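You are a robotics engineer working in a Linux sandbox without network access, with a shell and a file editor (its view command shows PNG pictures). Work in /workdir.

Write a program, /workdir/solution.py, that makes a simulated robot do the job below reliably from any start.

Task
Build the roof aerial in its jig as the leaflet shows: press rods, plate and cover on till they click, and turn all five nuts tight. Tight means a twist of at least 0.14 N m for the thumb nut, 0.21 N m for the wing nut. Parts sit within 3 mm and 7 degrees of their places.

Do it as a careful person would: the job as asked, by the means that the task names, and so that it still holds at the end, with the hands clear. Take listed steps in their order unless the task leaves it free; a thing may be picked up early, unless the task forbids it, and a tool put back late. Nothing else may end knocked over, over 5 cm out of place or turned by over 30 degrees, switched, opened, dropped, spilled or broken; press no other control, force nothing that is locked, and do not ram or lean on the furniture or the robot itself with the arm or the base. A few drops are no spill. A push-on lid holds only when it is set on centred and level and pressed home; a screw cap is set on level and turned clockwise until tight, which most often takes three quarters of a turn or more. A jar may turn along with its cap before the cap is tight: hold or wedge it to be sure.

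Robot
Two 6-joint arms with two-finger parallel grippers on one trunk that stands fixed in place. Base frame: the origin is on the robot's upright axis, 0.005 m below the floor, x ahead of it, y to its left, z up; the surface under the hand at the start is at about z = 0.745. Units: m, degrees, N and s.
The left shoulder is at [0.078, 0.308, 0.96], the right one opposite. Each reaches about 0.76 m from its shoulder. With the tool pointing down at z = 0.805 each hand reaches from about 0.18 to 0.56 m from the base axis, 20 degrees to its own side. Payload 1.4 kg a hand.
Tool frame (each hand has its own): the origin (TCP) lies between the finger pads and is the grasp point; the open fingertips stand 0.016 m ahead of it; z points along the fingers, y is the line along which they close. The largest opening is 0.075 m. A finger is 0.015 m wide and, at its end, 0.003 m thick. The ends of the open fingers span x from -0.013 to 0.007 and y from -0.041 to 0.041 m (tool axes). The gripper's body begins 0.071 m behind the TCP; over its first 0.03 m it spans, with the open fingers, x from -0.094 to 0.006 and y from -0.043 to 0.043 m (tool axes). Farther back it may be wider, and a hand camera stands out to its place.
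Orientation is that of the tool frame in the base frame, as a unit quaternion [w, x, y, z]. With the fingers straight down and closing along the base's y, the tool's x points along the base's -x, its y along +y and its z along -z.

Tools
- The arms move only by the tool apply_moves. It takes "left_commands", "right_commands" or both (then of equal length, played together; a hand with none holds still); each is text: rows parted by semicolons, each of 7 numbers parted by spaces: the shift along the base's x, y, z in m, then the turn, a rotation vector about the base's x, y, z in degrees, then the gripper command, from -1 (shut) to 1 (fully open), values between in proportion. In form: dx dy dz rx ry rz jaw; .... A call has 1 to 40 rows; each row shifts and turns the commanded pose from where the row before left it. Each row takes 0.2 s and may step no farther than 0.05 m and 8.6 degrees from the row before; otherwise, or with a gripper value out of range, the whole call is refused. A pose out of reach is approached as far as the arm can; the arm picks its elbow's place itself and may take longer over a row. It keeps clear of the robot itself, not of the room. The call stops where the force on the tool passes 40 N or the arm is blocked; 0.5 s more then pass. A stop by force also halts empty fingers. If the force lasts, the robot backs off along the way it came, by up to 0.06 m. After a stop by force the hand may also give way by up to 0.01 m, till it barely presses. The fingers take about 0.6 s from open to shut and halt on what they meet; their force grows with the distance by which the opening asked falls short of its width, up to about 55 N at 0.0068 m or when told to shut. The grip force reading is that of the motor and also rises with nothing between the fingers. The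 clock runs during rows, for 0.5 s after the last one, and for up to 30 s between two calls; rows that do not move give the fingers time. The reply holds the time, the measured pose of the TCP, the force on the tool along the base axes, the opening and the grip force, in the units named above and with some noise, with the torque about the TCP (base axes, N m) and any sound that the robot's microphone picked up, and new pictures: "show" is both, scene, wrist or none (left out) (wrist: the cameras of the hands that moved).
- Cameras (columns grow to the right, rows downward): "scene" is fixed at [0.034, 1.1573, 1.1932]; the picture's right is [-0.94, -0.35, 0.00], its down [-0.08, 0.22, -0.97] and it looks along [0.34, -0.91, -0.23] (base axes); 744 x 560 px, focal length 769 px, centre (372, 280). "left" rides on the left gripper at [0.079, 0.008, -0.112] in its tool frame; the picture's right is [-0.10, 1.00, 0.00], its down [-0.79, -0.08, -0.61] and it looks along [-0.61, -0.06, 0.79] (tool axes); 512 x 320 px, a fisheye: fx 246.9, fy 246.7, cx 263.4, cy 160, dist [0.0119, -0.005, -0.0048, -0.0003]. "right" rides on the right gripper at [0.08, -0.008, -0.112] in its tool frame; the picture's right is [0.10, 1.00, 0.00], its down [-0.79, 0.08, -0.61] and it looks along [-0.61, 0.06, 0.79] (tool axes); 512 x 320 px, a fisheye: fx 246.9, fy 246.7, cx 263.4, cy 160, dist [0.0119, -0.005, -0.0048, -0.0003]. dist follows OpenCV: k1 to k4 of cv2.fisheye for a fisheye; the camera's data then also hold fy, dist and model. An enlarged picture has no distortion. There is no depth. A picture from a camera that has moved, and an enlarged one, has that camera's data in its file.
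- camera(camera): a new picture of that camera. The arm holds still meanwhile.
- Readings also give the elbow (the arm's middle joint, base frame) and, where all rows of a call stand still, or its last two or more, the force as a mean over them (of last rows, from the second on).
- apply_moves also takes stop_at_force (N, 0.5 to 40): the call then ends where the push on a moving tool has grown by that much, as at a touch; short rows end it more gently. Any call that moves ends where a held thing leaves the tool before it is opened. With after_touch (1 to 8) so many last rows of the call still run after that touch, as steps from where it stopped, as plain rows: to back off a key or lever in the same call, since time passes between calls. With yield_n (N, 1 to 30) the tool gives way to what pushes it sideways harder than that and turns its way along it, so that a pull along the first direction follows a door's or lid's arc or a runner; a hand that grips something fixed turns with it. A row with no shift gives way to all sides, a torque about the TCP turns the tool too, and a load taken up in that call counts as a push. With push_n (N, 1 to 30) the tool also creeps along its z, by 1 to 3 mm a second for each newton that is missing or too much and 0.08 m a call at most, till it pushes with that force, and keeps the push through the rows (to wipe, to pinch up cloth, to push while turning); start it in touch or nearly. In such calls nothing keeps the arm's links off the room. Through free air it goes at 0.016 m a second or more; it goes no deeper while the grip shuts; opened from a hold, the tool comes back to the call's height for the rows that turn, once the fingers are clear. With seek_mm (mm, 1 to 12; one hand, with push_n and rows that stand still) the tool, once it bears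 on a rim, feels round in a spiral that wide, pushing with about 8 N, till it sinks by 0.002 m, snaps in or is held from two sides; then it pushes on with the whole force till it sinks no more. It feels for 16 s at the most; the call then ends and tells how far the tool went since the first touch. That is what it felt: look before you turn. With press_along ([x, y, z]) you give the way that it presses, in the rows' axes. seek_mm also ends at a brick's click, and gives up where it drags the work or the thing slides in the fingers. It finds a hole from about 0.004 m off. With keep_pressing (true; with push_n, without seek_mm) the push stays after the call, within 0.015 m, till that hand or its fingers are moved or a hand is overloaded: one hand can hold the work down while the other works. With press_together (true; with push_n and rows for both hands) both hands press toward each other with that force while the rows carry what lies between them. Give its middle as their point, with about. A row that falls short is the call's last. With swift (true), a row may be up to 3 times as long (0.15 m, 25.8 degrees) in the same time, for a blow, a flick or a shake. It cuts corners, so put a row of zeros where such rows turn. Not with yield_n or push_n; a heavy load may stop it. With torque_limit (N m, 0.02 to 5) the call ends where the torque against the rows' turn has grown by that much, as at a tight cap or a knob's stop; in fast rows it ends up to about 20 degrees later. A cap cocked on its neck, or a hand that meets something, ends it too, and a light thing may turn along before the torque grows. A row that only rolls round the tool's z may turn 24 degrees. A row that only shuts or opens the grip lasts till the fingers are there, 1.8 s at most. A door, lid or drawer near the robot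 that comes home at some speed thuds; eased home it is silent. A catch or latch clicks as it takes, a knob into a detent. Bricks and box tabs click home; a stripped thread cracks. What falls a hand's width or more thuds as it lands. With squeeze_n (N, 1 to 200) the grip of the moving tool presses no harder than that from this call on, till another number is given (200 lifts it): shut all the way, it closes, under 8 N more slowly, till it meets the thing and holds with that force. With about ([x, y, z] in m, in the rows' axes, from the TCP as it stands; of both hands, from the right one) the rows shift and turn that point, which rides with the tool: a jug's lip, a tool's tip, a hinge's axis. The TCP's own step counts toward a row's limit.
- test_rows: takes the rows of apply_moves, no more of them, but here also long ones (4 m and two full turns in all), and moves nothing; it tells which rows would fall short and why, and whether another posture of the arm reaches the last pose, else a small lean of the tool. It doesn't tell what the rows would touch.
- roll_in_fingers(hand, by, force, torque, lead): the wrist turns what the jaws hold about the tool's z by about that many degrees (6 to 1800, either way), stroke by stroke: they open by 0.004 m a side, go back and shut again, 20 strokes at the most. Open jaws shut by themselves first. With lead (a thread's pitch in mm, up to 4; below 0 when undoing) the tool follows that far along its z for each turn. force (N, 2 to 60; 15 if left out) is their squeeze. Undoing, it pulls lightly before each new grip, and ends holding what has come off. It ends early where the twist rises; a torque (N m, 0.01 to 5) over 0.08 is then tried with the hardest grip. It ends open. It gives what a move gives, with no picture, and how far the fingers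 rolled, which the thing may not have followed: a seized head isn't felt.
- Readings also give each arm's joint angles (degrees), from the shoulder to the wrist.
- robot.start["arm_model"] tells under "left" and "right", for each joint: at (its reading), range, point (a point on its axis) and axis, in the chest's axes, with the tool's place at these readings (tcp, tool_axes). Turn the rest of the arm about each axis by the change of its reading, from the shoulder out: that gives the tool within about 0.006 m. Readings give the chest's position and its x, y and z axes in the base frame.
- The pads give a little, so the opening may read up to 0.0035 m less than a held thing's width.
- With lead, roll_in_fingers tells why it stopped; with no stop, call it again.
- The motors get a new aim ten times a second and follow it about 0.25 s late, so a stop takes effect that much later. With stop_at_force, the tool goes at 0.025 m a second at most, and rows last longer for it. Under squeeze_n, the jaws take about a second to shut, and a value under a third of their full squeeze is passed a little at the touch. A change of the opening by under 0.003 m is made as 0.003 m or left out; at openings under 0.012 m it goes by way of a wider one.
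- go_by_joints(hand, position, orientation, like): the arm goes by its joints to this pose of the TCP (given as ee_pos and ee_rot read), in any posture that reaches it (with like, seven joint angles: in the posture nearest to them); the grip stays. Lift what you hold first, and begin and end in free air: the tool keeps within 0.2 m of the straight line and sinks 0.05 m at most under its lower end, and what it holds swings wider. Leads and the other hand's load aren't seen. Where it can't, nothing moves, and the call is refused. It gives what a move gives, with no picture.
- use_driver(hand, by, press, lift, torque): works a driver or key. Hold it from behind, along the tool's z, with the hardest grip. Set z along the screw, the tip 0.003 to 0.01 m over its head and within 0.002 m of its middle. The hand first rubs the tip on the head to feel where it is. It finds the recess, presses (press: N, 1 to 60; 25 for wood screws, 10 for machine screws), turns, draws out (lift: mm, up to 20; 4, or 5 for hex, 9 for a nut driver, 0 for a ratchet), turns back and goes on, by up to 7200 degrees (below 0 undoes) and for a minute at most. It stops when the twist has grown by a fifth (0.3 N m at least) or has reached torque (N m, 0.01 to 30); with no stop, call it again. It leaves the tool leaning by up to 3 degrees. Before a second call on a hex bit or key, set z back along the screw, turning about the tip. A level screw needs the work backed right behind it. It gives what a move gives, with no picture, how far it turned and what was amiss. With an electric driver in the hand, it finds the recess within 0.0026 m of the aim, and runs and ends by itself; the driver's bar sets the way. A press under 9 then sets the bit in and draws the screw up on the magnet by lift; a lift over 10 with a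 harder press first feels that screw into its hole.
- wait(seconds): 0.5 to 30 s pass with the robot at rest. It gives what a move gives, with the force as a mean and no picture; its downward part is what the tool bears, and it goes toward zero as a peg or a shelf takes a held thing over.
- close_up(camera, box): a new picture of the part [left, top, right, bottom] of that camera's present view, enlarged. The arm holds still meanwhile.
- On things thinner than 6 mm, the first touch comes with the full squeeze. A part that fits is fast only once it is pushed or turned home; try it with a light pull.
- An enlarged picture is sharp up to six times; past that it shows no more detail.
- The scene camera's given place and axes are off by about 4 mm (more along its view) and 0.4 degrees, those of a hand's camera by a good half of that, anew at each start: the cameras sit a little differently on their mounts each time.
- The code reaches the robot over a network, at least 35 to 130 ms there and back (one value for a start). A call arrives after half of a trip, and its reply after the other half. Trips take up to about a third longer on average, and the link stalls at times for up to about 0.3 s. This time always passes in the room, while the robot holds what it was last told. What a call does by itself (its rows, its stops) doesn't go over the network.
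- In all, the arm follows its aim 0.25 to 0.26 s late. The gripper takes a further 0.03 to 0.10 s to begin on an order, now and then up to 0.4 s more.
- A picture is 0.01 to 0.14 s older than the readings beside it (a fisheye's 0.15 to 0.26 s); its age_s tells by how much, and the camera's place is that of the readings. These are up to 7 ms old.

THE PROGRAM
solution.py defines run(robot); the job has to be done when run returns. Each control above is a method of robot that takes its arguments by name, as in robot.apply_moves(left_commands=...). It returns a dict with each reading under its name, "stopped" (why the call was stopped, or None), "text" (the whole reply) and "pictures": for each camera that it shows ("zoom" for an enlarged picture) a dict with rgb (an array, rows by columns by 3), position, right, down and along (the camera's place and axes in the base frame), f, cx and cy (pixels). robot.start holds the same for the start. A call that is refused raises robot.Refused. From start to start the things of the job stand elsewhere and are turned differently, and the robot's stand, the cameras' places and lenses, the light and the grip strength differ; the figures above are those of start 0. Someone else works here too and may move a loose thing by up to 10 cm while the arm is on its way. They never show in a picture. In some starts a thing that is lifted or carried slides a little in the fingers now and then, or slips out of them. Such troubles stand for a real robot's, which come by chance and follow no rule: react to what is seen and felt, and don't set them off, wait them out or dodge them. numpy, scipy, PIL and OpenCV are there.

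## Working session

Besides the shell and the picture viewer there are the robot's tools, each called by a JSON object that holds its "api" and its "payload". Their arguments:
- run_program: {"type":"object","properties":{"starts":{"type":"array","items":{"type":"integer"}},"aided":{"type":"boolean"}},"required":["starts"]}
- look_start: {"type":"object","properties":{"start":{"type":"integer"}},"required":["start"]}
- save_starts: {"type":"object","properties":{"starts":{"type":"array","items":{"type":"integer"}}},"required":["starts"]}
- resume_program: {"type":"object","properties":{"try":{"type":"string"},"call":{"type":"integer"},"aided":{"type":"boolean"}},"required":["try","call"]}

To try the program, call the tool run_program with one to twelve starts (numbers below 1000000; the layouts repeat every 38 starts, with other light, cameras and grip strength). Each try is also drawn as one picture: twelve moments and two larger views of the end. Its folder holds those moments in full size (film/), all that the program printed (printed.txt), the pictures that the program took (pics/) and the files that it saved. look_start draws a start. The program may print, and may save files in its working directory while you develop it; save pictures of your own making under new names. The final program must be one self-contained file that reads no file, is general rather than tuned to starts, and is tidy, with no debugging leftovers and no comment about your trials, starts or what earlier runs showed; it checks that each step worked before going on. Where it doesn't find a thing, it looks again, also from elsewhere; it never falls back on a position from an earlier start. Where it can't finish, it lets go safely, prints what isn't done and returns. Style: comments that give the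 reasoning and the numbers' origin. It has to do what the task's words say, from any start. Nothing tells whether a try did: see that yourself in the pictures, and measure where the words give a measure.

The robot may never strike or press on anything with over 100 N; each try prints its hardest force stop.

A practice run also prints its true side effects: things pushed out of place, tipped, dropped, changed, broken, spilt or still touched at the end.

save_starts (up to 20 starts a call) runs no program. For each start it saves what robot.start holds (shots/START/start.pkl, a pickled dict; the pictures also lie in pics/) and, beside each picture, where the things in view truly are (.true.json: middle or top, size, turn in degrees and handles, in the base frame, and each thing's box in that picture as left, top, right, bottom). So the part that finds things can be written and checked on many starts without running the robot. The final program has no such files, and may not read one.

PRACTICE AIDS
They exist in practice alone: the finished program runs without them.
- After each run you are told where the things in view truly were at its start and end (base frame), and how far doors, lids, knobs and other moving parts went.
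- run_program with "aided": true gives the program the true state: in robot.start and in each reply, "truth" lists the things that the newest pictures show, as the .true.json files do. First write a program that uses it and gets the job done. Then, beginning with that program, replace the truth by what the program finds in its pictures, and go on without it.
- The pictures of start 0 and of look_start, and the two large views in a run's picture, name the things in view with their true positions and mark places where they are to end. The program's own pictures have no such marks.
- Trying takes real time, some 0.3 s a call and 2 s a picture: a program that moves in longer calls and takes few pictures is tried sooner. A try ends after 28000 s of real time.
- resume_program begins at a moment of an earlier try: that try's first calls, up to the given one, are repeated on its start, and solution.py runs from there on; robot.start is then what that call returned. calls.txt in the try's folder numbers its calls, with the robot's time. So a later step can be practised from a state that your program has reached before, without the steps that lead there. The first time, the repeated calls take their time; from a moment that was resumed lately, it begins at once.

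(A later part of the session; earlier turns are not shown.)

```bash
cd /workdir/dev && cat src/70_plan.py src/75_survey.py
```

```text
# ----------------------------------------------------------------------------
# Choosing arms and grips. A part that lies on its side or too far off is first
# set down on the mat, once or twice, till one grip suits both it and its seat.
# ----------------------------------------------------------------------------

STANDOFF = 38  # mm short of a grip, from where the camera sees the part past the fingers
Move = namedtuple("Move", "arm grip target final")


class Planner:
    """Plans for one part. The parts of the coming steps count as standing in their seats."""

    def __init__(self, bench, thing, seats=(), coming=()):
        self.bench, self.thing, self.seats, self.coming = bench, thing, list(seats), coming
        self.cloud = np.vstack([bench.cloud(but=thing)] + [at(s.seat, bench.kinds[s.kind].shape.cloud) for s in coming])
        self.grips = list(thing.kind.grips)

    def opening(self, arm, P, grip):
        """How wide to open round the part at pose P, and a cost for how tight it is there."""
        bench, T = self.bench, P @ grip.T
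        corners = at(P, self.thing.shape.corners)
        # Past the mat's edge a part lies lower, and so may the fingers.
        floor = min(0, at(P, self.thing.shape.middle)[2] - 8) if corners[:, 2].min() < -2 else 0
        cloud = self.cloud[norm(self.cloud - T[:3, 3], axis=1) < 230]
        back = T @ shift(0, 0, -STANDOFF)
        if all(bench.elbow_room(arm, W, arm.rough_angles(W)) > 0 for W in (T, back)):
            shut = bench.clearance(T, grip.width, cloud, floor)
            if shut > 0 and bench.clearance(back, grip.width + 14, cloud, floor) > 3:
                for side, cost in ((7, 0), (4.5, 0.15), (3, 0.5)):
                    room = min(shut, bench.clearance(T, grip.width + 2 * side, cloud, floor))
                    if room > (0 if side == 3 else min(shut - 0.3, 1.5)):
                        return grip.width + 2 * side, cost + 0.5 * np.exp(-room / 1.5)
        return grip.width + 6, np.inf

    def costs(self, poses, allowed=True):
        """By pose of the part, arm and grip: how awkward it is for the arm alone."""
        grips = np.array([g.T for g in self.grips])
        own = np.array([g.cost for g in self.grips])
        table = np.full((len(poses), 2, len(grips)), np.inf, np.float32)
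        hands = np.array([at(g.T, hand_points(round(g.width) + 5)) for g in self.grips])
        above = {}
        for row, P in zip(table, poses):
            key = tuple(P[2].round(3))
            if key not in above:
                floor = min(0, at(P, self.thing.shape.corners)[:, 2].min())
                above[key] = np.flatnonzero(((hands @ P[2, :3]).min(1) + P[2, 3] > floor) & allowed)
            T = P @ grips[above[key]]
            lean = np.arccos(-T[:, 2, 2].clip(-1, 1)) / RAD
            for cells, arm in zip(row, self.bench.arms):
                cells[above[key]] = (0.5 + own[above[key]] / 2 + (lean / 55) ** 2 + lean / 200
                                     + np.maximum(self.bench.reach_cost(arm, T),
                                                  self.bench.reach_cost(arm, shift(0, 0, STANDOFF) @ T)))
        return table.reshape(len(poses), -1)

    def odd_grips(self, draws=300000):
        """Grips drawn at random that reach the part as it lies, for when none of the usual ones does."""
        P, shape = self.thing.pose(), self.thing.shape
        random = np.random.default_rng(0)
        T = np.tile(np.eye(4), (draws, 1, 1))
        T[:, :3, :3] = Rotation.random(draws, random).as_matrix()
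        on_blade = random.uniform([-5, 0, 7], [4, 0, 13.5], (draws, 3))
        T[:, :3, 3] = random.choice(shape.cloud, draws) - np.einsum("nij,nj->ni", T[:, :3, :3], on_blade)
        T = T[((P @ T)[:, 2, :3] @ PALM.corners.T).min(1) + (P @ T)[:, 2, 3] > 5]
        for arm in self.bench.arms:
            near = T[np.isfinite(self.bench.reach_cost(arm, P @ T))][:6000]
            grips = sorted(filter(None, map(self.thing.kind.holding, near)), key=lambda grip: grip.cost)
            yield from itertools.islice((g for g in grips if np.isfinite(self.opening(arm, P, g)[1])), 60)

    def spots(self):
        """Poses in which the part may be let go on the mat, and for each the one it then takes."""
        bench, kind = self.bench, self.thing.kind
        pitch, corner = 5, -MAT - 150
        cells = np.mgrid[corner[0]:-corner[0]:pitch, corner[1]:-corner[1]:pitch].transpose(1, 2, 0)
        free = KDTree(np.r_[self.cloud, bench.rests][:, :2]).query(cells)[0]
        free = np.minimum(free, (MAT - abs(cells)).min(2) + 20)
        grid = cells[::2, ::2][(abs(cells[::2, ::2]) < MAT - 20).all(2)]
        # A hand is freest 370 mm from its shoulder, and away from the trunk.
        strain = [(abs(norm(grid - arm.stand()[:2, 3], axis=1) - 370) - 40).clip(0) for arm in bench.arms]
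        strain = np.array(strain + [np.maximum(*strain)]) + (300 - at(bench.stand.value, grid @ np.eye(2, 3))[:, 0]).clip(0)
        poses, becomes = [], []
        for yaw, (k, rest) in itertools.product(range(0, 360, 30), enumerate(kind.rests)):
            ground = turn(Z * yaw) @ shift(*-at(rest, kind.shape.middle) * [1, 1, 0])
            outline = thinned(at(ground @ rest, kind.shape.cloud)[:, :2], 10)
            room = free[tuple(((grid[:, None] + outline - corner) / pitch).round().astype(int).T)].min(0)
            chosen = set()
            for merit in np.where(room > 12, room.clip(None, 50) - 0.2 * strain, -np.inf):
                for _ in range(4):
                    chosen |= {merit.argmax()} if np.isfinite(merit.max()) else set()
                    merit[norm(grid - grid[merit.argmax()], axis=1) < 70] = -np.inf
            for spot, lying in itertools.product(grid[list(chosen)], [rest] + kind.leanings * (k == 0)):
                becomes.append(len(poses) if lying is rest else becomes[-1])
                poses.append(shift(*spot) @ ground @ lying)
        return poses, becomes

    def route(self, spots=(), becomes=(), early=False):
        """The cost and the first move of the cheapest way to a seat.

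        If early, that move is made before the coming steps, and so ends on the mat.
        Nearness to other things is slow to check, so that is done only along the way
        that looks cheapest, till one stands up to it.
        """
        thing, count = self.thing, len(self.grips)
        poses = [thing.pose(), *self.seats, *spots]
        first = 1 + len(self.seats)
        table = np.vstack([self.costs(poses[:1]), self.costs(self.seats, np.array([g.fits for g in self.grips]))]
                          + ([self.costs(spots)] if spots else []))
        becomes = np.r_[np.arange(first), np.array(becomes, int) + first]
        table[becomes != np.arange(len(poses))] += 0.25
        checked = np.zeros(table.shape, bool)
        useful = np.flatnonzero(np.isfinite(table[1:]).any(0))
        if not len(useful):
            return np.inf, None
        table, checked = table[:, useful], checked[:, useful]

        now = Planner(self.bench, thing) if early else self

        def hold(column):
            side, index = divmod(useful[column], count)
            return self.bench.arms[side], self.grips[index]

        for _ in range(2000):
            # togo[k]: the cost from each pose to a seat in at most k moves.
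            togo, held = [np.where((np.arange(len(poses)) < first) & (np.arange(len(poses)) > 0), 0, np.inf)], []
            for k in range(4 if spots else 1):
                if early and k == 3:
                    togo[-1][:first] = np.inf
                open_rows = np.isfinite(togo[-1][becomes])
                held.append((table[open_rows] + togo[-1][becomes][open_rows, None].astype(np.float32)).min(0))
                togo.append(np.minimum(togo[-1], (table + held[-1]).min(1)))
                cost, togo[-1][0] = togo[-1][0], np.inf
            if not np.isfinite(cost):
                break
            row, cells = 0, []
            for after, carrying in zip(togo[-2::-1], held[::-1]):
                columns = np.argsort(table[row] + carrying)[:4]
                cells += [(row, c) for c in columns[::-1]]
                row = (table[:, columns[0]] + after[becomes]).argmin()
                cells.append((row, columns[0]))
                if row < first:
                    break
                row = becomes[row]
            if all(checked[cell] for cell in cells):
                row, column = cells[min(4, len(useful))]
                return cost, Move(*hold(column), poses[row], row < first)
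            for row, column in cells:
                if not checked[row, column] and np.isfinite(table[row, column]):
                    arm, grip = hold(column)
                    table[row, column] += (self if row else now).opening(arm, poses[row], grip)[1]
                checked[row, column] = True
        return np.inf, None

    def nearest_spot(self):
        """The handiest pose on the mat for the part as it is held."""
        arm = self.thing.holder
        grip = Grip(inv(self.thing.place.value), arm.gap + 1, 0, False)
        self.grips = [grip]
        spots, _ = self.spots()
        # If the fingers reach below it, it has to fall the last bit.
        for height in (0, 4, 8, 16):
            poses = shift(0, 0, height) @ spots
            costs = self.costs(poses)[:, self.bench.arms.index(arm)]
            for k in np.argsort(costs)[:np.isfinite(costs).sum()]:
                if np.isfinite(self.opening(arm, poses[k], grip)[1]):
                    return poses[k]
        raise GiveUp("no room to put down the " + self.thing.kind.name)

    def next_move(self, early=False):
        cost, move = (np.inf, None) if early else self.route()
        # Two moves cost about 3 at the least.
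        if cost > 3.5:
            spots = self.spots()
            cost, move = self.route(*spots, early)
            if not move and not self.thing.holder and (early or not self.coming):
                self.grips += Planner(self.bench, self.thing).odd_grips()
                cost, move = self.route(*spots, early)
        DEV.plan(self, cost, move)  #dev
        return cost, move

# ----------------------------------------------------------------------------
# Finding the jig and the parts
# ----------------------------------------------------------------------------

# Places on the mat to look at, in rounds: the later ones see round the boom's other side.
LOOKOUTS = [[(x * s, y) for y, s in ((130, 1), (390, -1), (-110, 1), (-370, -1)) for x in (-115, 0, 115)],
            [(x, y) for y in (450, 260, 60, -60, -240, -420) for x in (-150, -50, 50, 170)]]
# True fits find two thirds or more of their edges; a wrong shape finds little over half.
CONVINCING = 0.62


class Surveyor(Bench):
    def wide_view(self, arm):
        """A whole picture. It also gives the mat's colour, against which all others are judged."""
        picture = arm.snap()
        chroma = picture.chroma[::3, ::3].reshape(-1, 2)
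        for _ in range(4):
            near = chroma[norm(chroma - arm.mat, axis=1) < 0.2]
            if len(near) > 200:
                arm.mat = np.median(near, 0)
        return picture

    def find_fingers(self, arm):
        """Measures how the camera sits on the hand, from the open fingers against the mat."""
        def predict():
            return arm.mount.estimate().inverse()

        for s in SIDES:
            shape = Shape([Solid((piece.points + Y * WIDEST / 2) * [1, s, 1]) for piece in FINGER.solids[:2]])
            picture = self.close_up(arm, [at(arm.pose(), [0, s * WIDEST / 2, 0])])
            fit = Fit(picture, shape, predict().T, self.belief.spread(predict()),
                      lambda points: points[:, 2] > 0).best()
            DEV.show(fit, "fingers")  #dev
            if fit.score > 0.4:
                T, noise = fit.reading()
                self.belief.update(predict, T, noise + covariance(about(0.1, 2), shift(0, s * WIDEST / 2, 10)))
            DEV.say("fingers", arm.side, fit.score, as_six(inv(arm.given_mount) @ arm.mount.value))  #dev

    def rough_jig(self, arm, picture):
        """The jig's pose that best explains which pixels show mat, and the share that it explains."""
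        pixels = np.mgrid[0:picture.size[0]:5, 0:picture.size[1]:5].reshape(2, -1).T
        rays = picture.rays(pixels)
        free = picture.shows(rays) & ~arm.hides(rays * 400, 5)
        rays, (u, v) = rays[free], pixels[free].T
        teal = norm(picture.chroma[v, u] - arm.mat, axis=1) < OFF_MAT
        guess = self.seen_by(arm, self.jig)
        root = np.linalg.cholesky(self.belief.spread(guess))

        def agreement(draw):
            camera = inv(guess.T @ nudge(root @ draw))
            ways = rays @ camera[:3, :3].T
            (x, y, _), (bx, by, _) = ((camera[:3, 3] + ways * (z - camera[2, 3]) / ways[:, 2:].clip(None, -0.01)).T
                                      for z in (0, BOOM_TOP - 5))
            # The mat's outline, less the leaflet and the boom.
            mat = (abs(x - 86) < 264) & (abs(y - 5) < 477) & ((x < 196) | (abs(y - 12) > 216))
            return np.mean(teal == (mat & ((abs(bx) > 11) | (abs(by - 5) > 298))))

        # Draws poses at random, then again and again round the best tenth of them.
        random = np.random.default_rng(0)
        draws = random.normal(size=(3000, 6))
        for _ in range(20):
            best = np.array(sorted(draws, key=lambda d: 0.0005 * d @ d - agreement(d))[:50])
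            draws = random.multivariate_normal(best.mean(0), 1.4 * np.cov(best.T), 500)
        return guess.T @ nudge(root @ best.mean(0)), agreement(best[0]) * (teal.mean() > 0.2)

    def sight_jig(self, arm, near, reach=150):
        """Measures the stretch of the jig nearest to a point."""
        y = np.clip(near[1], reach - 300, 300 - reach)
        picture = self.close_up(arm, [(0, y - reach, BOOM_TOP), (0, y + reach, BOOM_TOP)])
        return self.measure(arm, picture, self.jig)

    def find_jig(self):
        for arm in self.arms:
            arm.swing(arm.aside)
        for arm in self.arms:
            # Postures with the hand high over the table's middle, then its sides.
            for heading in (-30, -5, -50):
                arm.swing(np.array([heading * arm.sign, 14, 78, 84, 0, -heading * arm.sign]))
                picture = self.wide_view(arm)
                T, share = self.rough_jig(arm, picture)
                fit = Fit(picture, self.jig.shape, T, covariance([7, 11, 8, 2, 3, 1]),
                          self.sight_test(arm, self.jig)).best()
                DEV.show(fit, "roughjig")  #dev
                DEV.say("rough jig", arm.side, share, fit.score, as_six(inv(T) @ fit.T))  #dev
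                if share > 0.8 and fit.score > 0.45:
                    self.belief.update(lambda: self.seen_by(arm, self.jig), fit.T,
                                       covariance([2, 2, 3, 1, 6, 0.5], shift(0, 0, BOOM_TOP)))
                    if self.sight_jig(arm, Y * 150 * arm.sign):
                        break
            else:
                raise GiveUp("the jig isn't to be seen")
            self.find_fingers(arm)
            arm.swing(arm.aside)

    def aim_camera(self, point, distance, arms=None):
        """Takes the handier arm's camera to see a point from above; returns that arm, if any."""
        options = []
        for arm, lean, side, twist in itertools.product(arms or self.arms, range(-10, 41, 5), (0, -15, 15), (0, 0.5, 1)):
            # The middle of what the fingers leave in view lies 17 degrees off the tool's axis.
            T = (shift(*point) @ turn(Z * twist * bearing(point - arm.stand()[:3, 3])) @ turn(X * side)
                 @ turn(Y * (180 - lean)) @ shift(*-arm.given_mount[:3, 3] - at(turn(Y * -17), Z * distance)))
            cost = self.reach_cost(arm, T) + (abs(lean + 5) + abs(side) + 10 * twist) / 100
            options.append((cost - 0.3 * (point[1] * arm.sign > 0), arm, T))
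        cloud = self.cloud()
        for cost, arm, T in sorted(options, key=lambda option: option[0]):
            if (np.isfinite(cost) and self.elbow_room(arm, T, arm.rough_angles(T)) > 15
                    and self.clearance(T, WIDEST, cloud) > 25):
                arm.opening = WIDEST
                self.travel(arm, T)
                return arm

    def blobs(self, arm, picture, near):
        """Points on whatever stands out from the mat and is no known thing, each with its blob's radius."""
        pitch = 2.5
        ground = np.mgrid[-195:260:pitch, -480:540:pitch, 8:9][..., 0].transpose(1, 2, 0)
        seen = at(inv(arm.pose() @ arm.mount.value), ground)
        clear = picture.shows(seen) & (norm((ground - near)[..., :2], axis=2) < 270)
        clear[clear] = self.sight_test(arm, margin=4)(seen[clear]) & (BACKDROP.distance(ground[clear]) > 14)
        tint = sample(picture.chroma, picture.pixels(seen)) - arm.mat

        def thick(mask, cells):
            return cv2.morphologyEx(np.uint8(mask), cv2.MORPH_OPEN, np.ones((cells, cells), np.uint8)) > 0

        def pieces(mask):
            count, labels, stats, _ = cv2.connectedComponentsWithStats(np.uint8(mask & clear))
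            for k in sorted(range(1, count), key=lambda k: -stats[k, 4]):
                if stats[k, 4] * pitch ** 2 > 45:
                    (x, y), radius = cv2.minEnclosingCircle(np.float32(ground[labels == k][:, :2]))
                    yield np.array([x, y, 8]), radius, labels == k

        # A rod's clip also shows by its colour where the rod has rolled off the mat.
        for colour in (RED, YELLOW, BLUE):
            for middle, _, _ in pieces(thick(has_colour(tint, colour), 3)):
                yield middle, 0
        other = (ground[..., 0] > -MAT[0]) & (abs(ground[..., 1]) < MAT[1]) & (norm(tint, axis=2) > OFF_MAT)
        DEV.masks(sample(picture.rgb, picture.pixels(seen)), [(0, has_colour(tint, c)) for c in (RED, YELLOW, BLUE)] + [(0, other)], clear)  #dev
        for middle, radius, mask in pieces(other):
            for core, _, _ in pieces(thick(mask, 7)):
                yield core, radius
            yield middle, radius

    def recognise(self, arm, picture, kind, middle, scatter, but=None, anyhow=False):
        """The best fit, if any, of a kind of part near a point, however it is turned and whichever way up.

        Unless anyhow, it lies flat on the mat or, if it is a thin one, on blocks.
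        """
        camera = arm.pose() @ arm.mount.value
        in_sight = self.sight_test(arm, but)
        height, *doubt = (3, 8, 12, 12) if anyhow else (6, 5, 1.5, 1.5) if kind.propped else (0, 0.3, 1, 1)
        step = np.clip(6 / kind.shape.radius / RAD, 4, 15)
        blind = self.belief.spread(arm.camera().inverse())
        starts = []
        for rest, order in kind.postures:
            centre = at(rest, kind.shape.middle)
            sight = middle - camera[:3, 3]
            place = camera[:3, 3] + sight * (min(centre[2], 20) + height - camera[2, 3]) / sight[2]
            for yaw in np.arange(0, 360 / order, step):
                P = shift(*place[:2], height) @ turn(Z * yaw) @ shift(*-centre[:2]) @ rest
                spread = covariance([scatter, scatter, *doubt, step], inv(rest) @ shift(*centre))
                fit = Fit(picture, kind.shape, inv(camera) @ P, spread + covariance(blind, inv(P)), in_sight)
                fit.kind, fit.place, fit.doubt = kind, P, spread
                starts += fit.shifted(rough=True)
        fits = [fit.refine() for fit in sorted(starts, key=lambda fit: -fit.score)[:3 * len(kind.postures) + 1]]
        for fit in fits:
            fit.score *= min(1, fit.share / 0.6) * self.colour_match(arm, fit)
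            # A neighbour that looks alike isn't taken for it.
            middle = at(camera @ fit.T, kind.shape.middle)
            fit.score *= all(norm(middle - other.middle()) > 12 for other in self.standing(but))
        return sorted(fits, key=lambda fit: -fit.score)[:1]

    def colour_match(self, arm, fit):
        """1 if no mat shows through the fitted shape and its main body has no other kind's colour."""
        def tints(points):
            points = at(fit.T, points)
            points = np.r_[points[:1], points[fit.picture.shows(points) & fit.in_sight(points)]]
            return sample(fit.picture.chroma, fit.picture.pixels(points[None]))[0] - arm.mat

        solid = np.mean(norm(tints(fit.shape.cloud), axis=1) > OFF_MAT * 0.7)
        body = tints(fit.shape.solids[0].surface(2))
        shares = {colour: has_colour(body, colour).mean() for colour in (RED, YELLOW, BLUE)}
        # Glare whitens brass and plastic alike, so only a wrong colour counts against a fit.
        wrong = max(share for colour, share in shares.items() if colour != fit.kind.colour)
        fit.note = int(solid * 100), int(wrong * 100)  #dev
        return min(1, solid / 0.55) * min(1, 1.2 - 0.5 * wrong)

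    def adopt(self, arm, thing, fit):
        thing.known, thing.holder = True, None
        thing.place.reset(fit.place, fit.doubt)
        self.belief.update(lambda: self.seen_by(arm, thing), *fit.reading())

    def missing(self):
        return {t.kind: t for t in self.parts if not t.known}

    def inspect(self, arm, near, anyhow=False):
        """Tries the missing parts on each blob round a point."""
        wide, tried = self.wide_view(arm), []
        while self.missing():
            for middle, radius in self.blobs(arm, wide, near):
                if norm((middle - near)[:2]) > 190 or any(
                        norm(middle - before) < 8 and (size or not radius) for before, size in tried):
                    continue
                tried.append((middle, radius))
                kinds = [k for k in self.kinds.values() if (k.shape.radius < 2.2 * radius + 12 if radius else k.is_rod)]
                if not set(kinds) & set(self.missing()):
                    continue
                picture = self.close_up(arm, [middle], min(max(k.shape.radius for k in kinds), 1.3 * radius or 80) + 12)
                loose = anyhow or middle[1] > MAT[1]
                # Of the shapes that fit, the one that explains the most edge is taken. Kinds that
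                # aren't missing join in, so that one of them isn't mistaken for another.
                fits = []
                for kind in sorted(kinds, key=lambda k: k not in self.missing()):
                    if kind in self.missing() or any(f.score > CONVINCING for f in fits):
                        fits += self.recognise(arm, picture, kind, middle, 4 + kind.shape.radius / 8, anyhow=loose)
                fit = max(fits, key=lambda f: (f.score - 0.55) * f.length, default=None)
                DEV.blob(middle, radius, None, fits, fit)  #dev
                if fit and fit.score > CONVINCING and fit.kind in self.missing():
                    self.adopt(arm, self.missing()[fit.kind], fit)
                    break
            else:
                return

    def search(self, near=None):
        """Looks for the missing parts: first round a point, then all over the mat."""
        rounds = [[np.array([x, y, 0.0]) for x, y in points] for points in LOOKOUTS]
        if near is not None:
            rounds = [[near * [1, 1, 0]]] * 2 + [sorted(points, key=lambda p: norm(p - near)) for points in rounds]
        for k, points in enumerate(rounds):
            for point in points:
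                arm = self.missing() and self.aim_camera(point, 280 if k % 2 else 320)
                if arm:
                    self.sight_jig(arm, point)
                    self.inspect(arm, point, anyhow=k % 2)
        return not self.missing()
```

```bash
cd /workdir/dev && cat src/80_handle.py src/85_build.py src/87_screw.py src/90_job.py; cat r7.py devtools.py
```

```text
# ----------------------------------------------------------------------------
# Taking parts up and letting them go
# ----------------------------------------------------------------------------

class Handler(Surveyor):
    def lose(self, thing, why):
        if thing.holder:
            self.let_go(thing)
        thing.known, self.last_seen = False, thing.middle()
        raise Mishap(why)

    def find_again(self, arm, thing):
        """Measures a loose part from close by, without trusting how it was turned."""
        middle = thing.middle()
        picture = self.close_up(arm, at(thing.pose(), thing.shape.corners))
        if self.measure(arm, picture, thing, CONVINCING):
            return
        for anyhow in (False, True):
            for fit in self.recognise(arm, picture, thing.kind, middle, 10, thing, anyhow):
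                DEV.blob(middle, 0, None, [fit], fit)  #dev
                if fit.score > CONVINCING - 0.07:
                    return self.adopt(arm, thing, fit)
        self.lose(thing, "it has moved")

    def measure_hold(self, thing):
        """Measures how a part sits in the fingers; tells whether that worked."""
        if self.look(thing.holder, thing):
            return True
        thing.place.loosen(9 * covariance(SLIP, inv(thing.place.value)))
        return self.look(thing.holder, thing, 20)

    def pick(self, thing, move):
        arm, grip = move.arm, move.grip
        planner = Planner(self, thing)
        back = shift(0, 0, -STANDOFF)
        P = thing.pose()
        arm.opening, _ = planner.opening(arm, P, grip)
        for _ in range(3):
            before = P @ grip.T
            self.travel(arm, before @ back)
            self.find_again(arm, thing)
            P = thing.kind.nearest(thing.pose(), P)
            thing.place.reset(thing.place.estimate() @ (inv(thing.pose()) @ P), about(0, 0))
            change = as_six(inv(before) @ P @ grip.T)
            if (norm(change[3:]) > 20 or norm(change[:3]) > 25
                    or self.clearance(P @ grip.T, arm.opening, planner.cloud, -99) < -1.5):
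                raise Mishap("it lies otherwise than it seemed")
            if norm(change[:2]) < 6:
                break
        T = P @ grip.T
        arm.glide(T @ shift(0, 0, -14))
        arm.settle(T @ shift(0, 0, -14), (arm.opening - grip.width) / 2 - 1.5, 3)
        arm.glide(T, pace=7)
        arm.settle(T, 1.3, 1.0, tries=3)
        arm.jaws(0)
        DEV.say("   gap", arm.gap, grip.width, arm.reply[arm.side + "_grasp_force"])  #dev
        if not arm.grips(grip):
            arm.jaws(grip.width + 10)
            arm.glide(T @ back)
            thing.place.loosen(thing.level_spread(STRAY))
            raise Mishap("the fingers missed it")
        # Closing, the fingers draw the part to their middle and square it up.
        hold = inv(arm.pose()) @ P
        hold[1, 3] -= at(hold @ grip.T, Z * 10)[1]
        thing.holder, arm.held = arm, thing
        if thing.kind.propped:
            self.rests = np.r_[self.rests, at(P, thing.shape.cloud[::5])]
        thing.place.reset(hold, covariance([1, 0.5, 1, 1.5, 2, 1.5], inv(hold) @ shift(0, 0, 10)))
        self.lift(arm, planner.cloud)
        self.measure_hold(thing)

    def lift(self, arm, cloud):
        """Draws the hand and what it holds away, by the way that leaves them the most room."""
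        T = arm.pose(arm.goal)
        cloud = cloud[norm(cloud - T[:3, 3], axis=1) < 230]

        def room(offset):
            moved = shift(*offset) @ T
            room = self.clearance(moved, arm.gap if arm.held else arm.opening, cloud, -99)
            if arm.held:
                points = at(inv(moved @ arm.held.place.value), cloud)
                points = points[norm(points - arm.held.shape.middle, axis=1) < arm.held.shape.radius + 6]
                room = min(room, arm.held.shape.distance(points).min(initial=99))
            return min(room, 5)

        ways = [(first, first + away * STANDOFF)
                for first in [3 * Z, -3 * T[:3, 2]] + [3 * Z + 8 * level(a) for a in range(0, 360, 45)] * bool(arm.held)
                for away in (Z, unit(Z - T[:3, 2]), -T[:3, 2])]
        best = -np.inf
        for first, last in ways:
            merit = -sum(np.exp(-room(first + (last - first) * t) / 2) for t in np.linspace(0, 1, 7))
            if merit > best + 0.3:
                best, way = merit, (first, last)
            if best > -1:
                break
        DEV.say("   lift", way, best)  #dev
        arm.glide(*(shift(*offset) @ T for offset in way))

    def let_go(self, thing, side=5):
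        arm = thing.holder
        thing.place.reset(arm.tool() @ thing.place.estimate(), about(0.5, 1))
        thing.holder = arm.held = None
        arm.jaws(arm.gap + 1.5 + 2 * side)

    def set_down(self, thing, target):
        """Puts the held part on the mat; if it leans a little, it rocks upright."""
        arm, kind = thing.holder, thing.kind

        def tool(height):
            return shift(0, 0, height) @ target @ inv(thing.place.value)

        self.travel(arm, tool(25))
        sure = self.measure_hold(thing)
        arm.glide(tool(6))
        if sure:
            arm.glide(tool(0), touching=True)
            arm.settle(tool(0), 4, 0.8, tries=2)
        self.let_go(thing)
        up = min((rest[2, :3] for rest in kind.rests), key=lambda up: angle(up, target[2, :3]))
        rocked = turn(unit(np.cross(up, target[2, :3])) * angle(up, target[2, :3]))
        thing.place.reset(kind.grounded(target @ rocked), about(0, 0))
        thing.place.loosen(thing.level_spread(STRAY))
        arm.glide(arm.pose(arm.goal) @ shift(0, 0, -12), shift(0, 0, 12) @ arm.pose(arm.goal) @ shift(0, 0, -STANDOFF))
        self.find_again(arm, thing)



# ----------------------------------------------------------------------------
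# Fitting the parts
# ----------------------------------------------------------------------------

# Where to aim after a part has caught on its stud's top: the same again, then round about.
RETRIES = [0 * X] * 3 + [level(a) * (0.8 + a / 1500) for a in range(0, 1200, 137)]


class Builder(Handler):
    def sight_seat(self, arm, thing, seat):
        """Measures the aerial and the part in the same picture, so that the arm's errors drop out."""
        points = np.r_[at(thing.pose(), thing.shape.corners), [seat[:3, 3] + Y * 55 * s for s in SIDES]]
        picture = self.close_up(arm, points)
        near = [t for t in self.parts if t.fitted and t is not thing and abs(t.middle() - seat[:3, 3])[1] < 60]
        for landmark in [self.jig] + sorted(near, key=lambda t: abs(t.shape.radius - 50))[:2]:
            self.measure(arm, picture, landmark)
        return self.measure(arm, picture, thing)

    def insert(self, thing, seat, step):
        """Brings the held part over its seat, and down as far as it goes by itself."""
        arm, entry = thing.holder, step.entry
        # A nut slides down to where the thread begins.
        lowest = entry - 5 if step.finish == "screw" else 1

        def tool(offset):
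            return shift(*offset) @ seat @ inv(thing.place.value)

        def sight():
            if not self.sight_seat(arm, thing, seat) and not self.measure_hold(thing):
                raise Mishap("it has shifted in the fingers")
            q = arm.angles(tool(Z * entry))
            if (q < LOWEST).any() or (q > HIGHEST).any():
                raise Mishap("held like this, it can't be set on straight")

        def sink(offset, heights):
            arm.bear_down([tool(offset + Z * h) for h in [*heights, heights[-1]]],
                          [0] * len(heights) + [1.5], thing.place.value[:3, 3])
            DEV.rel("sink %.0f" % heights[-1], thing, seat)  #dev
            return (thing.pose() - seat)[2, 3] < heights[-1] + 2.6

        self.travel(arm, tool(Z * max(entry + 16, 30)))
        sight()
        for offset in RETRIES:
            arm.glide(tool(offset + Z * (entry + 4)))
            sight()
            DEV.rel("seen", thing, seat)  #dev
            arm.settle(tool(offset + Z * (entry + 2.5)), 0.45, 1.3, [thing.place.value[:3, 3]], tries=5)
            # Short rows, as the joints break loose one after another and a long one would swerve.
            if sink(offset, entry + np.array([1.7, 0.9, 0.1, -0.8, -2, -3.5, -5])):
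                if entry - 5 <= lowest or sink(offset, np.linspace(entry - 5, lowest, int(entry / 4) + 1)[1:]):
                    return
            arm.glide(shift(0, 0, entry + 7 - (thing.pose() - seat)[2, 3]) @ arm.pose(), touching=True)
        raise Mishap("it doesn't go on")

    def misfit(self, thing, seat):
        """How far a part is beside and above its seat, and how far turned; round ones may only tilt."""
        P = thing.pose()
        off = thing.middle() - at(seat, thing.shape.middle)
        turned = angle(P[:3, 2], Z) if thing.kind.is_round else norm(rotvec(inv(thing.kind.nearest(seat, P)) @ P))
        return np.array([norm(off[:2]), abs(off[2]), turned])

    def confirm(self, arm, thing, seat):
        """Measures a part on the aerial, from elsewhere if it doesn't show from here."""
        thing.place.loosen(thing.level_spread([0.7, 0.7, 3, 2, 2, 2]))
        if not self.sight_seat(arm, thing, seat):
            views = (self.aim_camera(thing.middle(), far, [a]) for far in (220, 300) for a in self.arms)
            if not any(a and self.sight_seat(a, thing, seat) for a in views):
                self.lose(thing, "it isn't on the aerial")
        DEV.rel("end", thing, seat)  #dev

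    def withdraw(self, arm, thing, seat):
        """Takes the hand off a part on the aerial, and measures how that sits."""
        if thing.holder:
            self.let_go(thing)
        self.lift(arm, self.cloud())
        self.confirm(arm, thing, seat)

    def latched(self):
        return [sound for sound in self.heard if sound in ("snap", "click", "pop")][-1:] in (["snap"], ["click"])

    def press(self, thing):
        """Presses on the middle of a part with the shut fingers, harder and harder till it clicks."""
        top = at(thing.pose(), Z * thing.shape.boxes[0, 1, 2])
        cloud, options = self.cloud(), []
        cloud = cloud[(cloud[:, 2] > top[2] + 3) | (norm(cloud - top, axis=1) > 25)]
        # The hand leans a little, so that it is known which corner of the fingertips bears.
        for arm, yaw, lean in itertools.product(self.arms, range(0, 360, 15), (-30, -18, -8, 8, 18, 30)):
            corner = np.array([6.5 if lean < 0 else -5, 0, FINGERTIP])
            T = shift(*top) @ turn(Z * yaw) @ turn(Y * (180 + lean)) @ shift(*-corner)
            options.append((self.reach_cost(arm, T) + self.reach_cost(arm, shift(0, 0, 30) @ T)
                            + (lean / 40) ** 2, arm, T, corner))
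        for cost, arm, T, corner in sorted(options, key=lambda option: option[0]):
            if np.isfinite(cost) and min(self.clearance(T, 0, cloud), self.elbow_room(arm, T, arm.rough_angles(T))) > 3:
                break
        else:
            raise GiveUp("no finger reaches it")
        arm.opening = 0
        self.travel(arm, shift(0, 0, 16) @ T)
        self.sight_seat(arm, thing, thing.pose())
        arm.glide(shift(0, 0, 5) @ T)
        arm.settle(shift(0, 0, 5) @ T, 1.2, 3, [corner], tries=3)
        arm.glide(T, touching=True)
        arm.bear_down([shift(0, 0, -2) @ T] * 2, [2, 4], corner)
        T = arm.pose()
        # Push fits take up to about 25 N; a call stops by itself at 40 N.
        for force in range(10, 38, 3):
            if not arm.bear_down([T], [force], corner) or self.latched():
                break
        DEV.say("   pressed", force, self.heard, at(arm.pose(), corner) - top, arm.reply[arm.side + "_wrist_force"])  #dev
        if not arm.adrift:
            arm.bear_down([T] * 3, [force * 0.6, force * 0.3, 0], corner)
        arm.glide(shift(0, 0, 10) @ T, touching=True)
        return arm


# ----------------------------------------------------------------------------
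# Turning the nuts
# ----------------------------------------------------------------------------

Stroke = namedtuple("Stroke", "arm grip yaw length")
HOVER = 22  # mm over a grip on a nut, where the fingers are clear of it
FINGER_ROOM = 9  # how much wider than a nut the fingers open
TIGHT = {"thumb nut": 0.14, "wing nut": 0.21}  # N m, from the task
LEAD = 0.9 / 360  # mm for a degree; the threads are M5 and M6
MOST_TURNS = 12  # nearly twice what a thread is long


class Screwer(Builder):
    def strokes(self, thing, seat):
        """All clockwise turns of a nut on its seat that the arms have room for."""
        cloud = self.cloud(but=thing)
        # The fingertips pass over what is low, or rest on it, as on the balun's core.
        cloud = cloud[(norm(cloud - seat[:3, 3], axis=1) < 200) & (cloud[:, 2] > seat[2, 3] + 13)]
        yaws = np.arange(0, -360, -10)
        for arm, grip in itertools.product(self.arms, thing.kind.twists):
            poses = np.array([seat @ turn(Z * yaw) @ grip.T for yaw in yaws])
            costs = self.reach_cost(arm, poses) + self.reach_cost(arm, shift(0, 0, HOVER) @ poses)
            free = [np.isfinite(cost) and self.clearance(T, grip.width + FINGER_ROOM, cloud) > 2
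                    and self.elbow_room(arm, T, arm.rough_angles(T)) > 0 for cost, T in zip(costs, poses)]
            for k in np.flatnonzero(free):
                yield Stroke(arm, grip, yaws[k], 10 * (np.argmin(np.roll(free, -k)) - 1))

    def best_stroke(self, thing, strokes):
        """The stroke that turns farthest from how the nut stands."""
        def merit(stroke):
            askew = abs(wrap(stroke.yaw - bearing(thing.pose()[:3, 0]), 360 / thing.kind.order))
            # The blades are wide enough for wing tips 16 degrees askew; closing on the hub, they square the wings up.
            misses = askew > (16 if stroke.grip.width > 30 else 28)
            return (stroke.length - 0.06 * askew ** 2 - 1000 * (misses or stroke.length < 20)
                    - 0.5 * angle(stroke.grip.T[:3, 2], -Z) - 50 * stroke.grip.cost)

        return max(strokes, key=merit)

    def take_nut(self, thing, seat, stroke):
        """Grips the nut on its stud for a stroke."""
        arm = stroke.arm

        def tool(height):
            P = thing.pose()
            return shift(*P[:2, 3], max(P[2, 3], seat[2, 3]) + height) @ turn(Z * stroke.yaw) @ stroke.grip.T

        arm.opening = stroke.grip.width + FINGER_ROOM
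        self.travel(arm, tool(HOVER - 6))
        if not self.sight_seat(arm, thing, seat):
            self.confirm(arm, thing, seat)
            self.travel(arm, tool(HOVER - 6))
        DEV.rel("nut", thing, seat)  #dev
        arm.settle(tool(13), 2.5, 6, tries=2)
        arm.glide(tool(0), pace=6, touching=True)
        DEV.say("    down", at(arm.pose(), Z * 16) - at(tool(0), Z * 16), arm.reply[arm.side + "_wrist_force"])  #dev
        arm.jaws(0)
        if not arm.grips(stroke.grip):
            self.leave_nut(arm, thing, stroke)
            raise Mishap("the fingers missed the nut")
< truncated lines 302-307 >
...D) @ turn_about(axis, Z * -a) @ T for a in angles],
                      [2] * len(angles), at(inv(T), axis), **options)
        turned = (-rotvec(arm.pose() @ inv(T))[2] + 20) % 360 - 20
        thing.place.reset(thing.place.estimate() @ turn(Z * -turned) @ shift(0, 0, -turned * LEAD), about(0, 0))
        force, torque = arm.reply[arm.side + "_wrist_force"], arm.reply[arm.side + "_ft_torque"]
        torque = (torque + np.cross(arm.pose()[:3, 3] - axis, force) / 1000)[2]
        DEV.say("    twist", angles[-1], turned, at(arm.pose() @ inv(T), axis) - axis, force, "Mz", torque, arm.gap)  #dev
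        return turned, torque

    def leave_nut(self, arm, thing, stroke):
        arm.jaws(stroke.grip.width + FINGER_ROOM)
        arm.glide(shift(0, 0, HOVER) @ arm.pose(), touching=True)
        thing.place.loosen([0, 0, 0.5, 0.1, 0.1, 8])

    def tighten(self, arm, thing, room, enough):
        """Turns on in small steps, within room degrees; tells whether the torque stayed above enough."""
        torques = [0]
        while room > 0 and len(torques) < 16:
            turned, torque = self.twist(arm, thing, [8])
            room -= turned
            torques.append(torque)
            if min(torques[-2:]) > enough or torque > 1.35 * enough:
                return True
        return False

    def screw(self, thing, seat):
        """Runs a nut down its stud, and tightens it."""
        tight = TIGHT[thing.kind.name]
        strokes = list(self.strokes(thing, seat))
        if not strokes:
            raise GiveUp("no hand has room to turn the " + thing.kind.name)
        # The stud tells where the nut is; the pictures then need only tell how high, and how it is turned.
        P = thing.pose()
        thing.place.reset(shift(*seat[:2, 3], P[2, 3]) @ turn(Z * bearing(P[:3, 0])), [0.4, 0.4, 1.5, 0.5, 0.5, 3])
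        idle = [0.06]  # the torques read while it runs freely: the joints' friction
        total = 0
        while total < MOST_TURNS * 360 and len(idle) < 100:
            stroke = self.best_stroke(thing, strokes)
            arm = stroke.arm
            DEV.say("stroke", arm.side, stroke.yaw, stroke.length, stroke.grip.width, angle(stroke.grip.T[:3, 2], -Z), total)  #dev
            self.take_nut(thing, seat, stroke)
            turned, torque = self.twist(arm, thing, eased(stroke.length // 24 + 2) * stroke.length,
                                        swift=True, torque_limit=tight)
            total += turned
            idle.append(torque)
            # Half as much again as is asked for, since a reading scatters by 0.04 N m.
            enough = max(np.median(idle), 0.06) + 1.5 * tight
            done = ((turned < stroke.length - 8 or torque > enough - tight / 2)
                    and self.tighten(arm, thing, stroke.length + 8 - turned, enough))
            self.leave_nut(arm, thing, stroke)
            if "crack" in self.heard:
                raise GiveUp("a thread has stripped")
            if done:
                self.sight_seat(arm, thing, seat)
                DEV.rel("tight", thing, seat)  #dev
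                return
        raise Mishap("the nut doesn't get tight")


# ----------------------------------------------------------------------------
# The job
# ----------------------------------------------------------------------------

class Job(Screwer):
    def loose(self, step):
        return [t for t in self.parts if t.kind.name == step.kind and t.known and not t.fitted]

    def seats(self, step):
        """The poses in which the hand may let go of a step's part."""
        kind = self.kinds[step.kind]
        seat = shift(0, 0, step.entry - 3 if step.finish == "screw" else 2) @ step.seat
        return [seat @ turn(Z * a) for a in range(0, 360, 15 if kind.is_round else 360 // kind.order)]

    def clear_away(self, thing, coming, step):
        """Moves a part aside now if, after the coming steps, it would be harder to get at."""
        for _ in range(3):
            planner = Planner(self, thing, self.seats(step), coming)
            later, _ = planner.next_move()
            # What lies under the aerial is also hard to see.
            above = planner.cloud[planner.cloud[:, 2] > BOOM_TOP + 2]
            later += 1.5 * (norm((above - thing.middle())[:, :2], axis=1).min() < 20)
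            now, move = planner.next_move(early=True) if later > 3 else (np.inf, None)
            if not now < later - 0.3:
                break
            self.pick(thing, move)
            self.set_down(thing, move.target)

    def make_room(self, steps):
        """Sees to the loose parts near the first of these steps, before its part roofs them over."""
        roof = KDTree(at(steps[0].seat, self.kinds[steps[0].kind].shape.cloud)[:, :2])
        for k, step in {step.kind: (k, step) for k, step in enumerate(steps) if step.kind != steps[0].kind}.values():
            for thing in self.loose(step):
                if not thing.handy and roof.query(thing.middle()[:2])[0] < 130:
                    self.clear_away(thing, steps[:k], step)
                    thing.handy = True

    def fetch(self, step):
        """Gets a part for the step into a grip that can seat it; returns it and its seat."""
        things, seats = self.loose(step), self.seats(step)
        for _ in range(6):
            plans = [(Planner(self, thing, seats).next_move(), thing) for thing in things]
            (_, move), thing = min(plans, key=lambda plan: plan[0][0])
            if not move:
                raise GiveUp("no grip reaches the " + step.kind)
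            self.pick(thing, move)
            if move.final:
                return thing, step.seat @ turn(Z * bearing((inv(step.seat) @ move.target)[:3, 0]))
            self.set_down(thing, move.target)
            things = [thing]
        raise Mishap("it doesn't come to lie handily")

    def is_on(self, thing, step):
        """Whether a part has got past the top of its stud or the boom."""
        return (self.misfit(thing, step.seat) < [3, step.entry - 2 if step.finish == "screw" else 4.5, 8]).all()

    def do_step(self, step):
        thing = next((t for t in self.loose(step) if self.is_on(t, step)), None)
        if not thing:
            thing, seat = self.fetch(step)
            self.heard.clear()
            self.insert(thing, seat, step)
            self.withdraw(thing.holder, thing, seat)
            if not self.is_on(thing, step) and not self.latched():
                raise Mishap("it sits askew")
        if step.finish == "press" and not self.latched():
            self.withdraw(self.press(thing), thing, step.seat)
            if not self.latched():
                raise Mishap("it hasn't clicked")
        if step.finish == "screw":
            self.screw(thing, step.seat)
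        thing.fitted = True
        self.heard.clear()
        DEV.say("DONE", step.kind, self.misfit(thing, step.seat))  #dev

    def empty_hands(self):
        """Puts down what a hand still holds, or notes where it fell."""
        for arm in self.arms:
            thing = arm.held
            if thing and arm.gap < EMPTY:
                self.lose(thing, "it has fallen")
            if thing:
                self.set_down(thing, Planner(self, thing).nearest_spot())

    def take_step(self, steps):
        """Does the first of these steps, starting over after each mishap."""
        step = steps[0]
        for _ in range(12):
            try:
                self.empty_hands()
                if self.last_seen is not None or not self.loose(step):
                    self.search(self.last_seen)
                    self.last_seen = None
                if not self.loose(step):
                    raise GiveUp(f"the {step.kind} isn't to be found")
                self.make_room(steps)
                return self.do_step(step)
            except Mishap as mishap:
                print(f"At the {step.kind}: {mishap}.")
                DEV.say("MISHAP", mishap)  #dev
        raise GiveUp(f"the {step.kind} went wrong again and again")

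def run(robot):
    DEV.out=open('out.txt','w')
    import traceback
    b=Job(Spy(robot))
    try:
        b.find_jig(); b.search(); DEV.check(b); DEV.save(b,'s')
        bad=0
        for k in range(len(STEPS)):
            DEV.say('STEP',k,STEPS[k].kind)
            try: b.take_step(STEPS[k:])
            except Exception:
                DEV.say(traceback.format_exc()); bad+=1
                if bad>2: break
            DEV.save(b,'k%d'%k)
            if os.path.exists('/workdir/STOP'): break
        for a in b.arms: b.park(a)
    except Exception: DEV.say(traceback.format_exc())
# appended to development builds only
import os,sys,time,pickle
np.set_printoptions(suppress=True,linewidth=200,precision=1)
class DEV:
    out=sys.stdout; log=[]; meas=[]; n=0; calls=0; t=0; t0=time.time(); draw=True; dir='.'
    @staticmethod
    def say(*a): print('[%d %.0fs w%.0f]'%(DEV.calls,DEV.t,time.time()-DEV.t0),*[round(float(x),2) if isinstance(x,(float,np.floating)) else x for x in a],file=DEV.out,flush=True)
    @staticmethod
    def show(fit,tag):
        DEV.n+=1
        if not DEV.draw: return
        im=np.ascontiguousarray(fit.picture.rgb[...,::-1]).astype(np.uint8)
        for T,c in((fit.guess,(0,160,255)),(fit.T,(255,0,255))):
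            f=copy.copy(fit); f.T=T
            for u in np.round(fit.picture.pixels(at(T,f.edges()[0]))).astype(int)[::2 if c[0]==0 else 1]: im[u[1]:u[1]+2,u[0]:u[0]+2]=c
        cv2.imwrite(DEV.dir+'/f%04d_%03d_%s.jpg'%(DEV.calls,DEV.n,tag.replace(' ','')),im)
    @staticmethod
    def fit(bench,arm,thing,fit,guess,surprise):
        DEV.show(fit,thing.kind.name)
        if fit.score>0.4 and not thing.holder: DEV.meas.append(dict(call=DEV.calls,side=arm.side,thing=-1 if thing is bench.jig else bench.parts.index(thing),motors=arm.motors,play=arm.play,ja=getattr(arm,'reply')[arm.side+'_joint angles'],score=fit.score,read=fit.reading(),aim=arm.aim,held=bool(arm.held)))
        W=thing.pose(); c=shift(*(thing.shape.middle if thing is not bench.jig else (0,arm.pose()[1,3],46))); d=as_six(inv(guess.T@c)@fit.T@c)
        DEV.say('  fit',DEV.n,arm.side[0],thing.kind.name,'held' if thing.holder else '','sc',fit.score,'len',round(fit.length),'d',W[:3,:3]@d[:3],W[:3,:3]@d[3:],'sur',surprise)
    @staticmethod
    def plan(p,cost,m):
        if not m: return DEV.say('plan',p.thing.kind.name,'NONE',as_six(p.thing.pose()))
        P=p.thing.pose()
        DEV.say('plan',p.thing.kind.name,cost,m.arm.side,'final' if m.final else 'via',P[:3,3],'->',m.target[:3,3],'up %.0f %.0f'%(angle(P[:3,2],Z),angle(m.target[:3,2],Z)),'w',m.grip.width,'tip',at(m.grip.T,Z*16),'lean %.0f %.0f'%(angle((P@m.grip.T)[:3,2],-Z),angle((m.target@m.grip.T)[:3,2],-Z)))
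    @staticmethod
    def blob(middle,radius,kind,fits,fit):
        if fit: DEV.show(fit,'B%02d'%(fit.score*100)+fit.kind.name)
        DEV.say(' blob',DEV.n,middle[:2].round(),round(radius),kind and kind.name,[(f.kind.name,round(float(f.score),2),round(f.length),*(f.note if f is fit else())) for f in sorted(filter(None,fits),key=lambda f:-f.score)[:3]])
    @staticmethod
    def masks(rgb,masks,clear):
        if not DEV.draw or os.path.exists('m%04d.jpg'%DEV.calls): return
        o=np.zeros(rgb.shape,np.uint8)+60
        for (k,m),c in list(zip(masks,[(0,0,255),(0,255,255),(255,0,0),(255,255,255)]))[::-1]: o[m]=c
        o[~clear]//=4; cv2.imwrite('m%04d.jpg'%DEV.calls,np.vstack([rgb[...,::-1].astype(np.uint8),o]))
    @staticmethod
    def check(b):
        tr=list(truth_poses(b.kinds,b.robot.seen.values(),b.stand.value)) if b.robot.seen else []
        for t in b.parts:
            DEV.say('part',t.kind.name,t.known and (t.middle(),'z0 %.1f tilt %.0f yaw %.0f'%(at(t.pose(),t.shape.corners)[:,2].min(),angle(t.pose()[:3,2],Z),bearing(t.pose()[:3,1]))))
    @staticmethod
    def save(b,tag):
        S=dict(L=vars(b.fisheye),P=b.belief.P,U=[u.value for u in b.belief.unknowns],rests=b.rests,
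            A=[{k:v for k,v in vars(a).items() if isinstance(v,(np.ndarray,float,int,bool))} for a in b.arms],
            T=[({k:v for k,v in vars(t).items() if k not in('kind','shape','place','holder')},t.holder and t.holder.side) for t in b.parts],
            B={k:v for k,v in vars(b).items() if isinstance(v,(np.ndarray,float,int,bool))},done=[b.parts.index(t) for t in getattr(b,'done',[])])
        pickle.dump((DEV.log,DEV.meas),open('log.pkl','wb'))
        pickle.dump(S,open('state_%s_%d.pkl'%(tag,DEV.calls),'wb'))
    @staticmethod
    def load(b,f):
        S=pickle.load(open(f,'rb')); b.belief.P[:]=S['P']; vars(b.fisheye).update(S.get('L',{})); vars(b).update(S['B']); b.done=[b.parts[k] for k in S['done']]
        for u,v in zip(b.belief.unknowns,S['U']): u.value=v
        for a,d in zip(b.arms,S['A']): vars(a).update(d)
        for t,(d,h) in zip(b.parts,S['T']):
            vars(t).update(d)
            if h: t.holder=b.arms[h=='right']; t.holder.held=t
        DEV.calls=int(f[:-4].split('_')[-1])
class Spy:
    def __init__(s,r): s.r=r; s.start=r.start; s.Refused=r.Refused; s.log=[]; s.seen={}; s.truth=r.start.get('truth',[]); s.fix()
    def fix(s):
        if 'scene' not in s.start.get('pictures',{}):
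            f='/workdir/shots/%s/start.pkl'%os.getcwd().split('start')[-1]
            old=pickle.load(open(f if os.path.exists(f) else '/workdir/shots/0/start.pkl','rb'))
            s.start={**old,**s.start,'pictures':old['pictures']}
    def __getattr__(s,n):
        def f(**k):
            r=getattr(s.r,n)(**k); DEV.calls+=1; DEV.t=r.get('time_s',DEV.t); s.truth=r.get('truth',s.truth)
            odd=[l for l in r['text'].split('\n') if not re.match(r'(left|right)(_| joints)|chest|time_s|stops so far',l)] if n not in('camera','close_up') else []
            if odd: DEV.say('  !!',n,odd)
            return r
        return f
def truth_jig(truth):
    g=lambda n:[t for t in truth if t['name']==n][0]
    bal,dip=g('balun board'),g('dipole loop'); d=np.subtract(bal['centre'],dip['centre'])
    J=turn(Z*(bearing(d)-bearing([136,582.6]))); J[:3,3]=np.multiply(dip['centre'],1000)-at(J,[0,-342.6,0]); J[2,3]=bal['foot_top_z'][0]*1000-10
    return J
NAMES={'short director rod':'short rod','medium director rod':'medium rod','long director rod':'long rod','terminal plate':'plate','terminal cover':'cover','dipole loop':'dipole','balun board':'balun','thumb nut':'thumb nut','reflector grid':'reflector','nylon washer':'washer','mast saddle':'saddle','mast strap':'strap','wing nut':'wing nut'}
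def truth_poses(kinds,truth,J):
    for t in truth:
        if t['name'] in NAMES:
            k=kinds[NAMES[t['name']]]
            yield k,inv(J)@shift(*np.multiply(t['centre'],1000))@turn(Z*t['yaw'])@turn(Y*t['tilt'])@shift(*-k.shape.middle)
def _rel(s,t,seat,a=None):
    a=a or t.holder; r=as_six(inv(shift(*seat[:3,3]))@t.pose()@inv(seat)@shift(*seat[:3,3]))
    DEV.say('    ',s,r,*(('F',a.reply[a.side+'_wrist_force'],'M',a.reply[a.side+'_ft_torque'],'gap',a.gap) if a else ()))
DEV.rel=_rel
```

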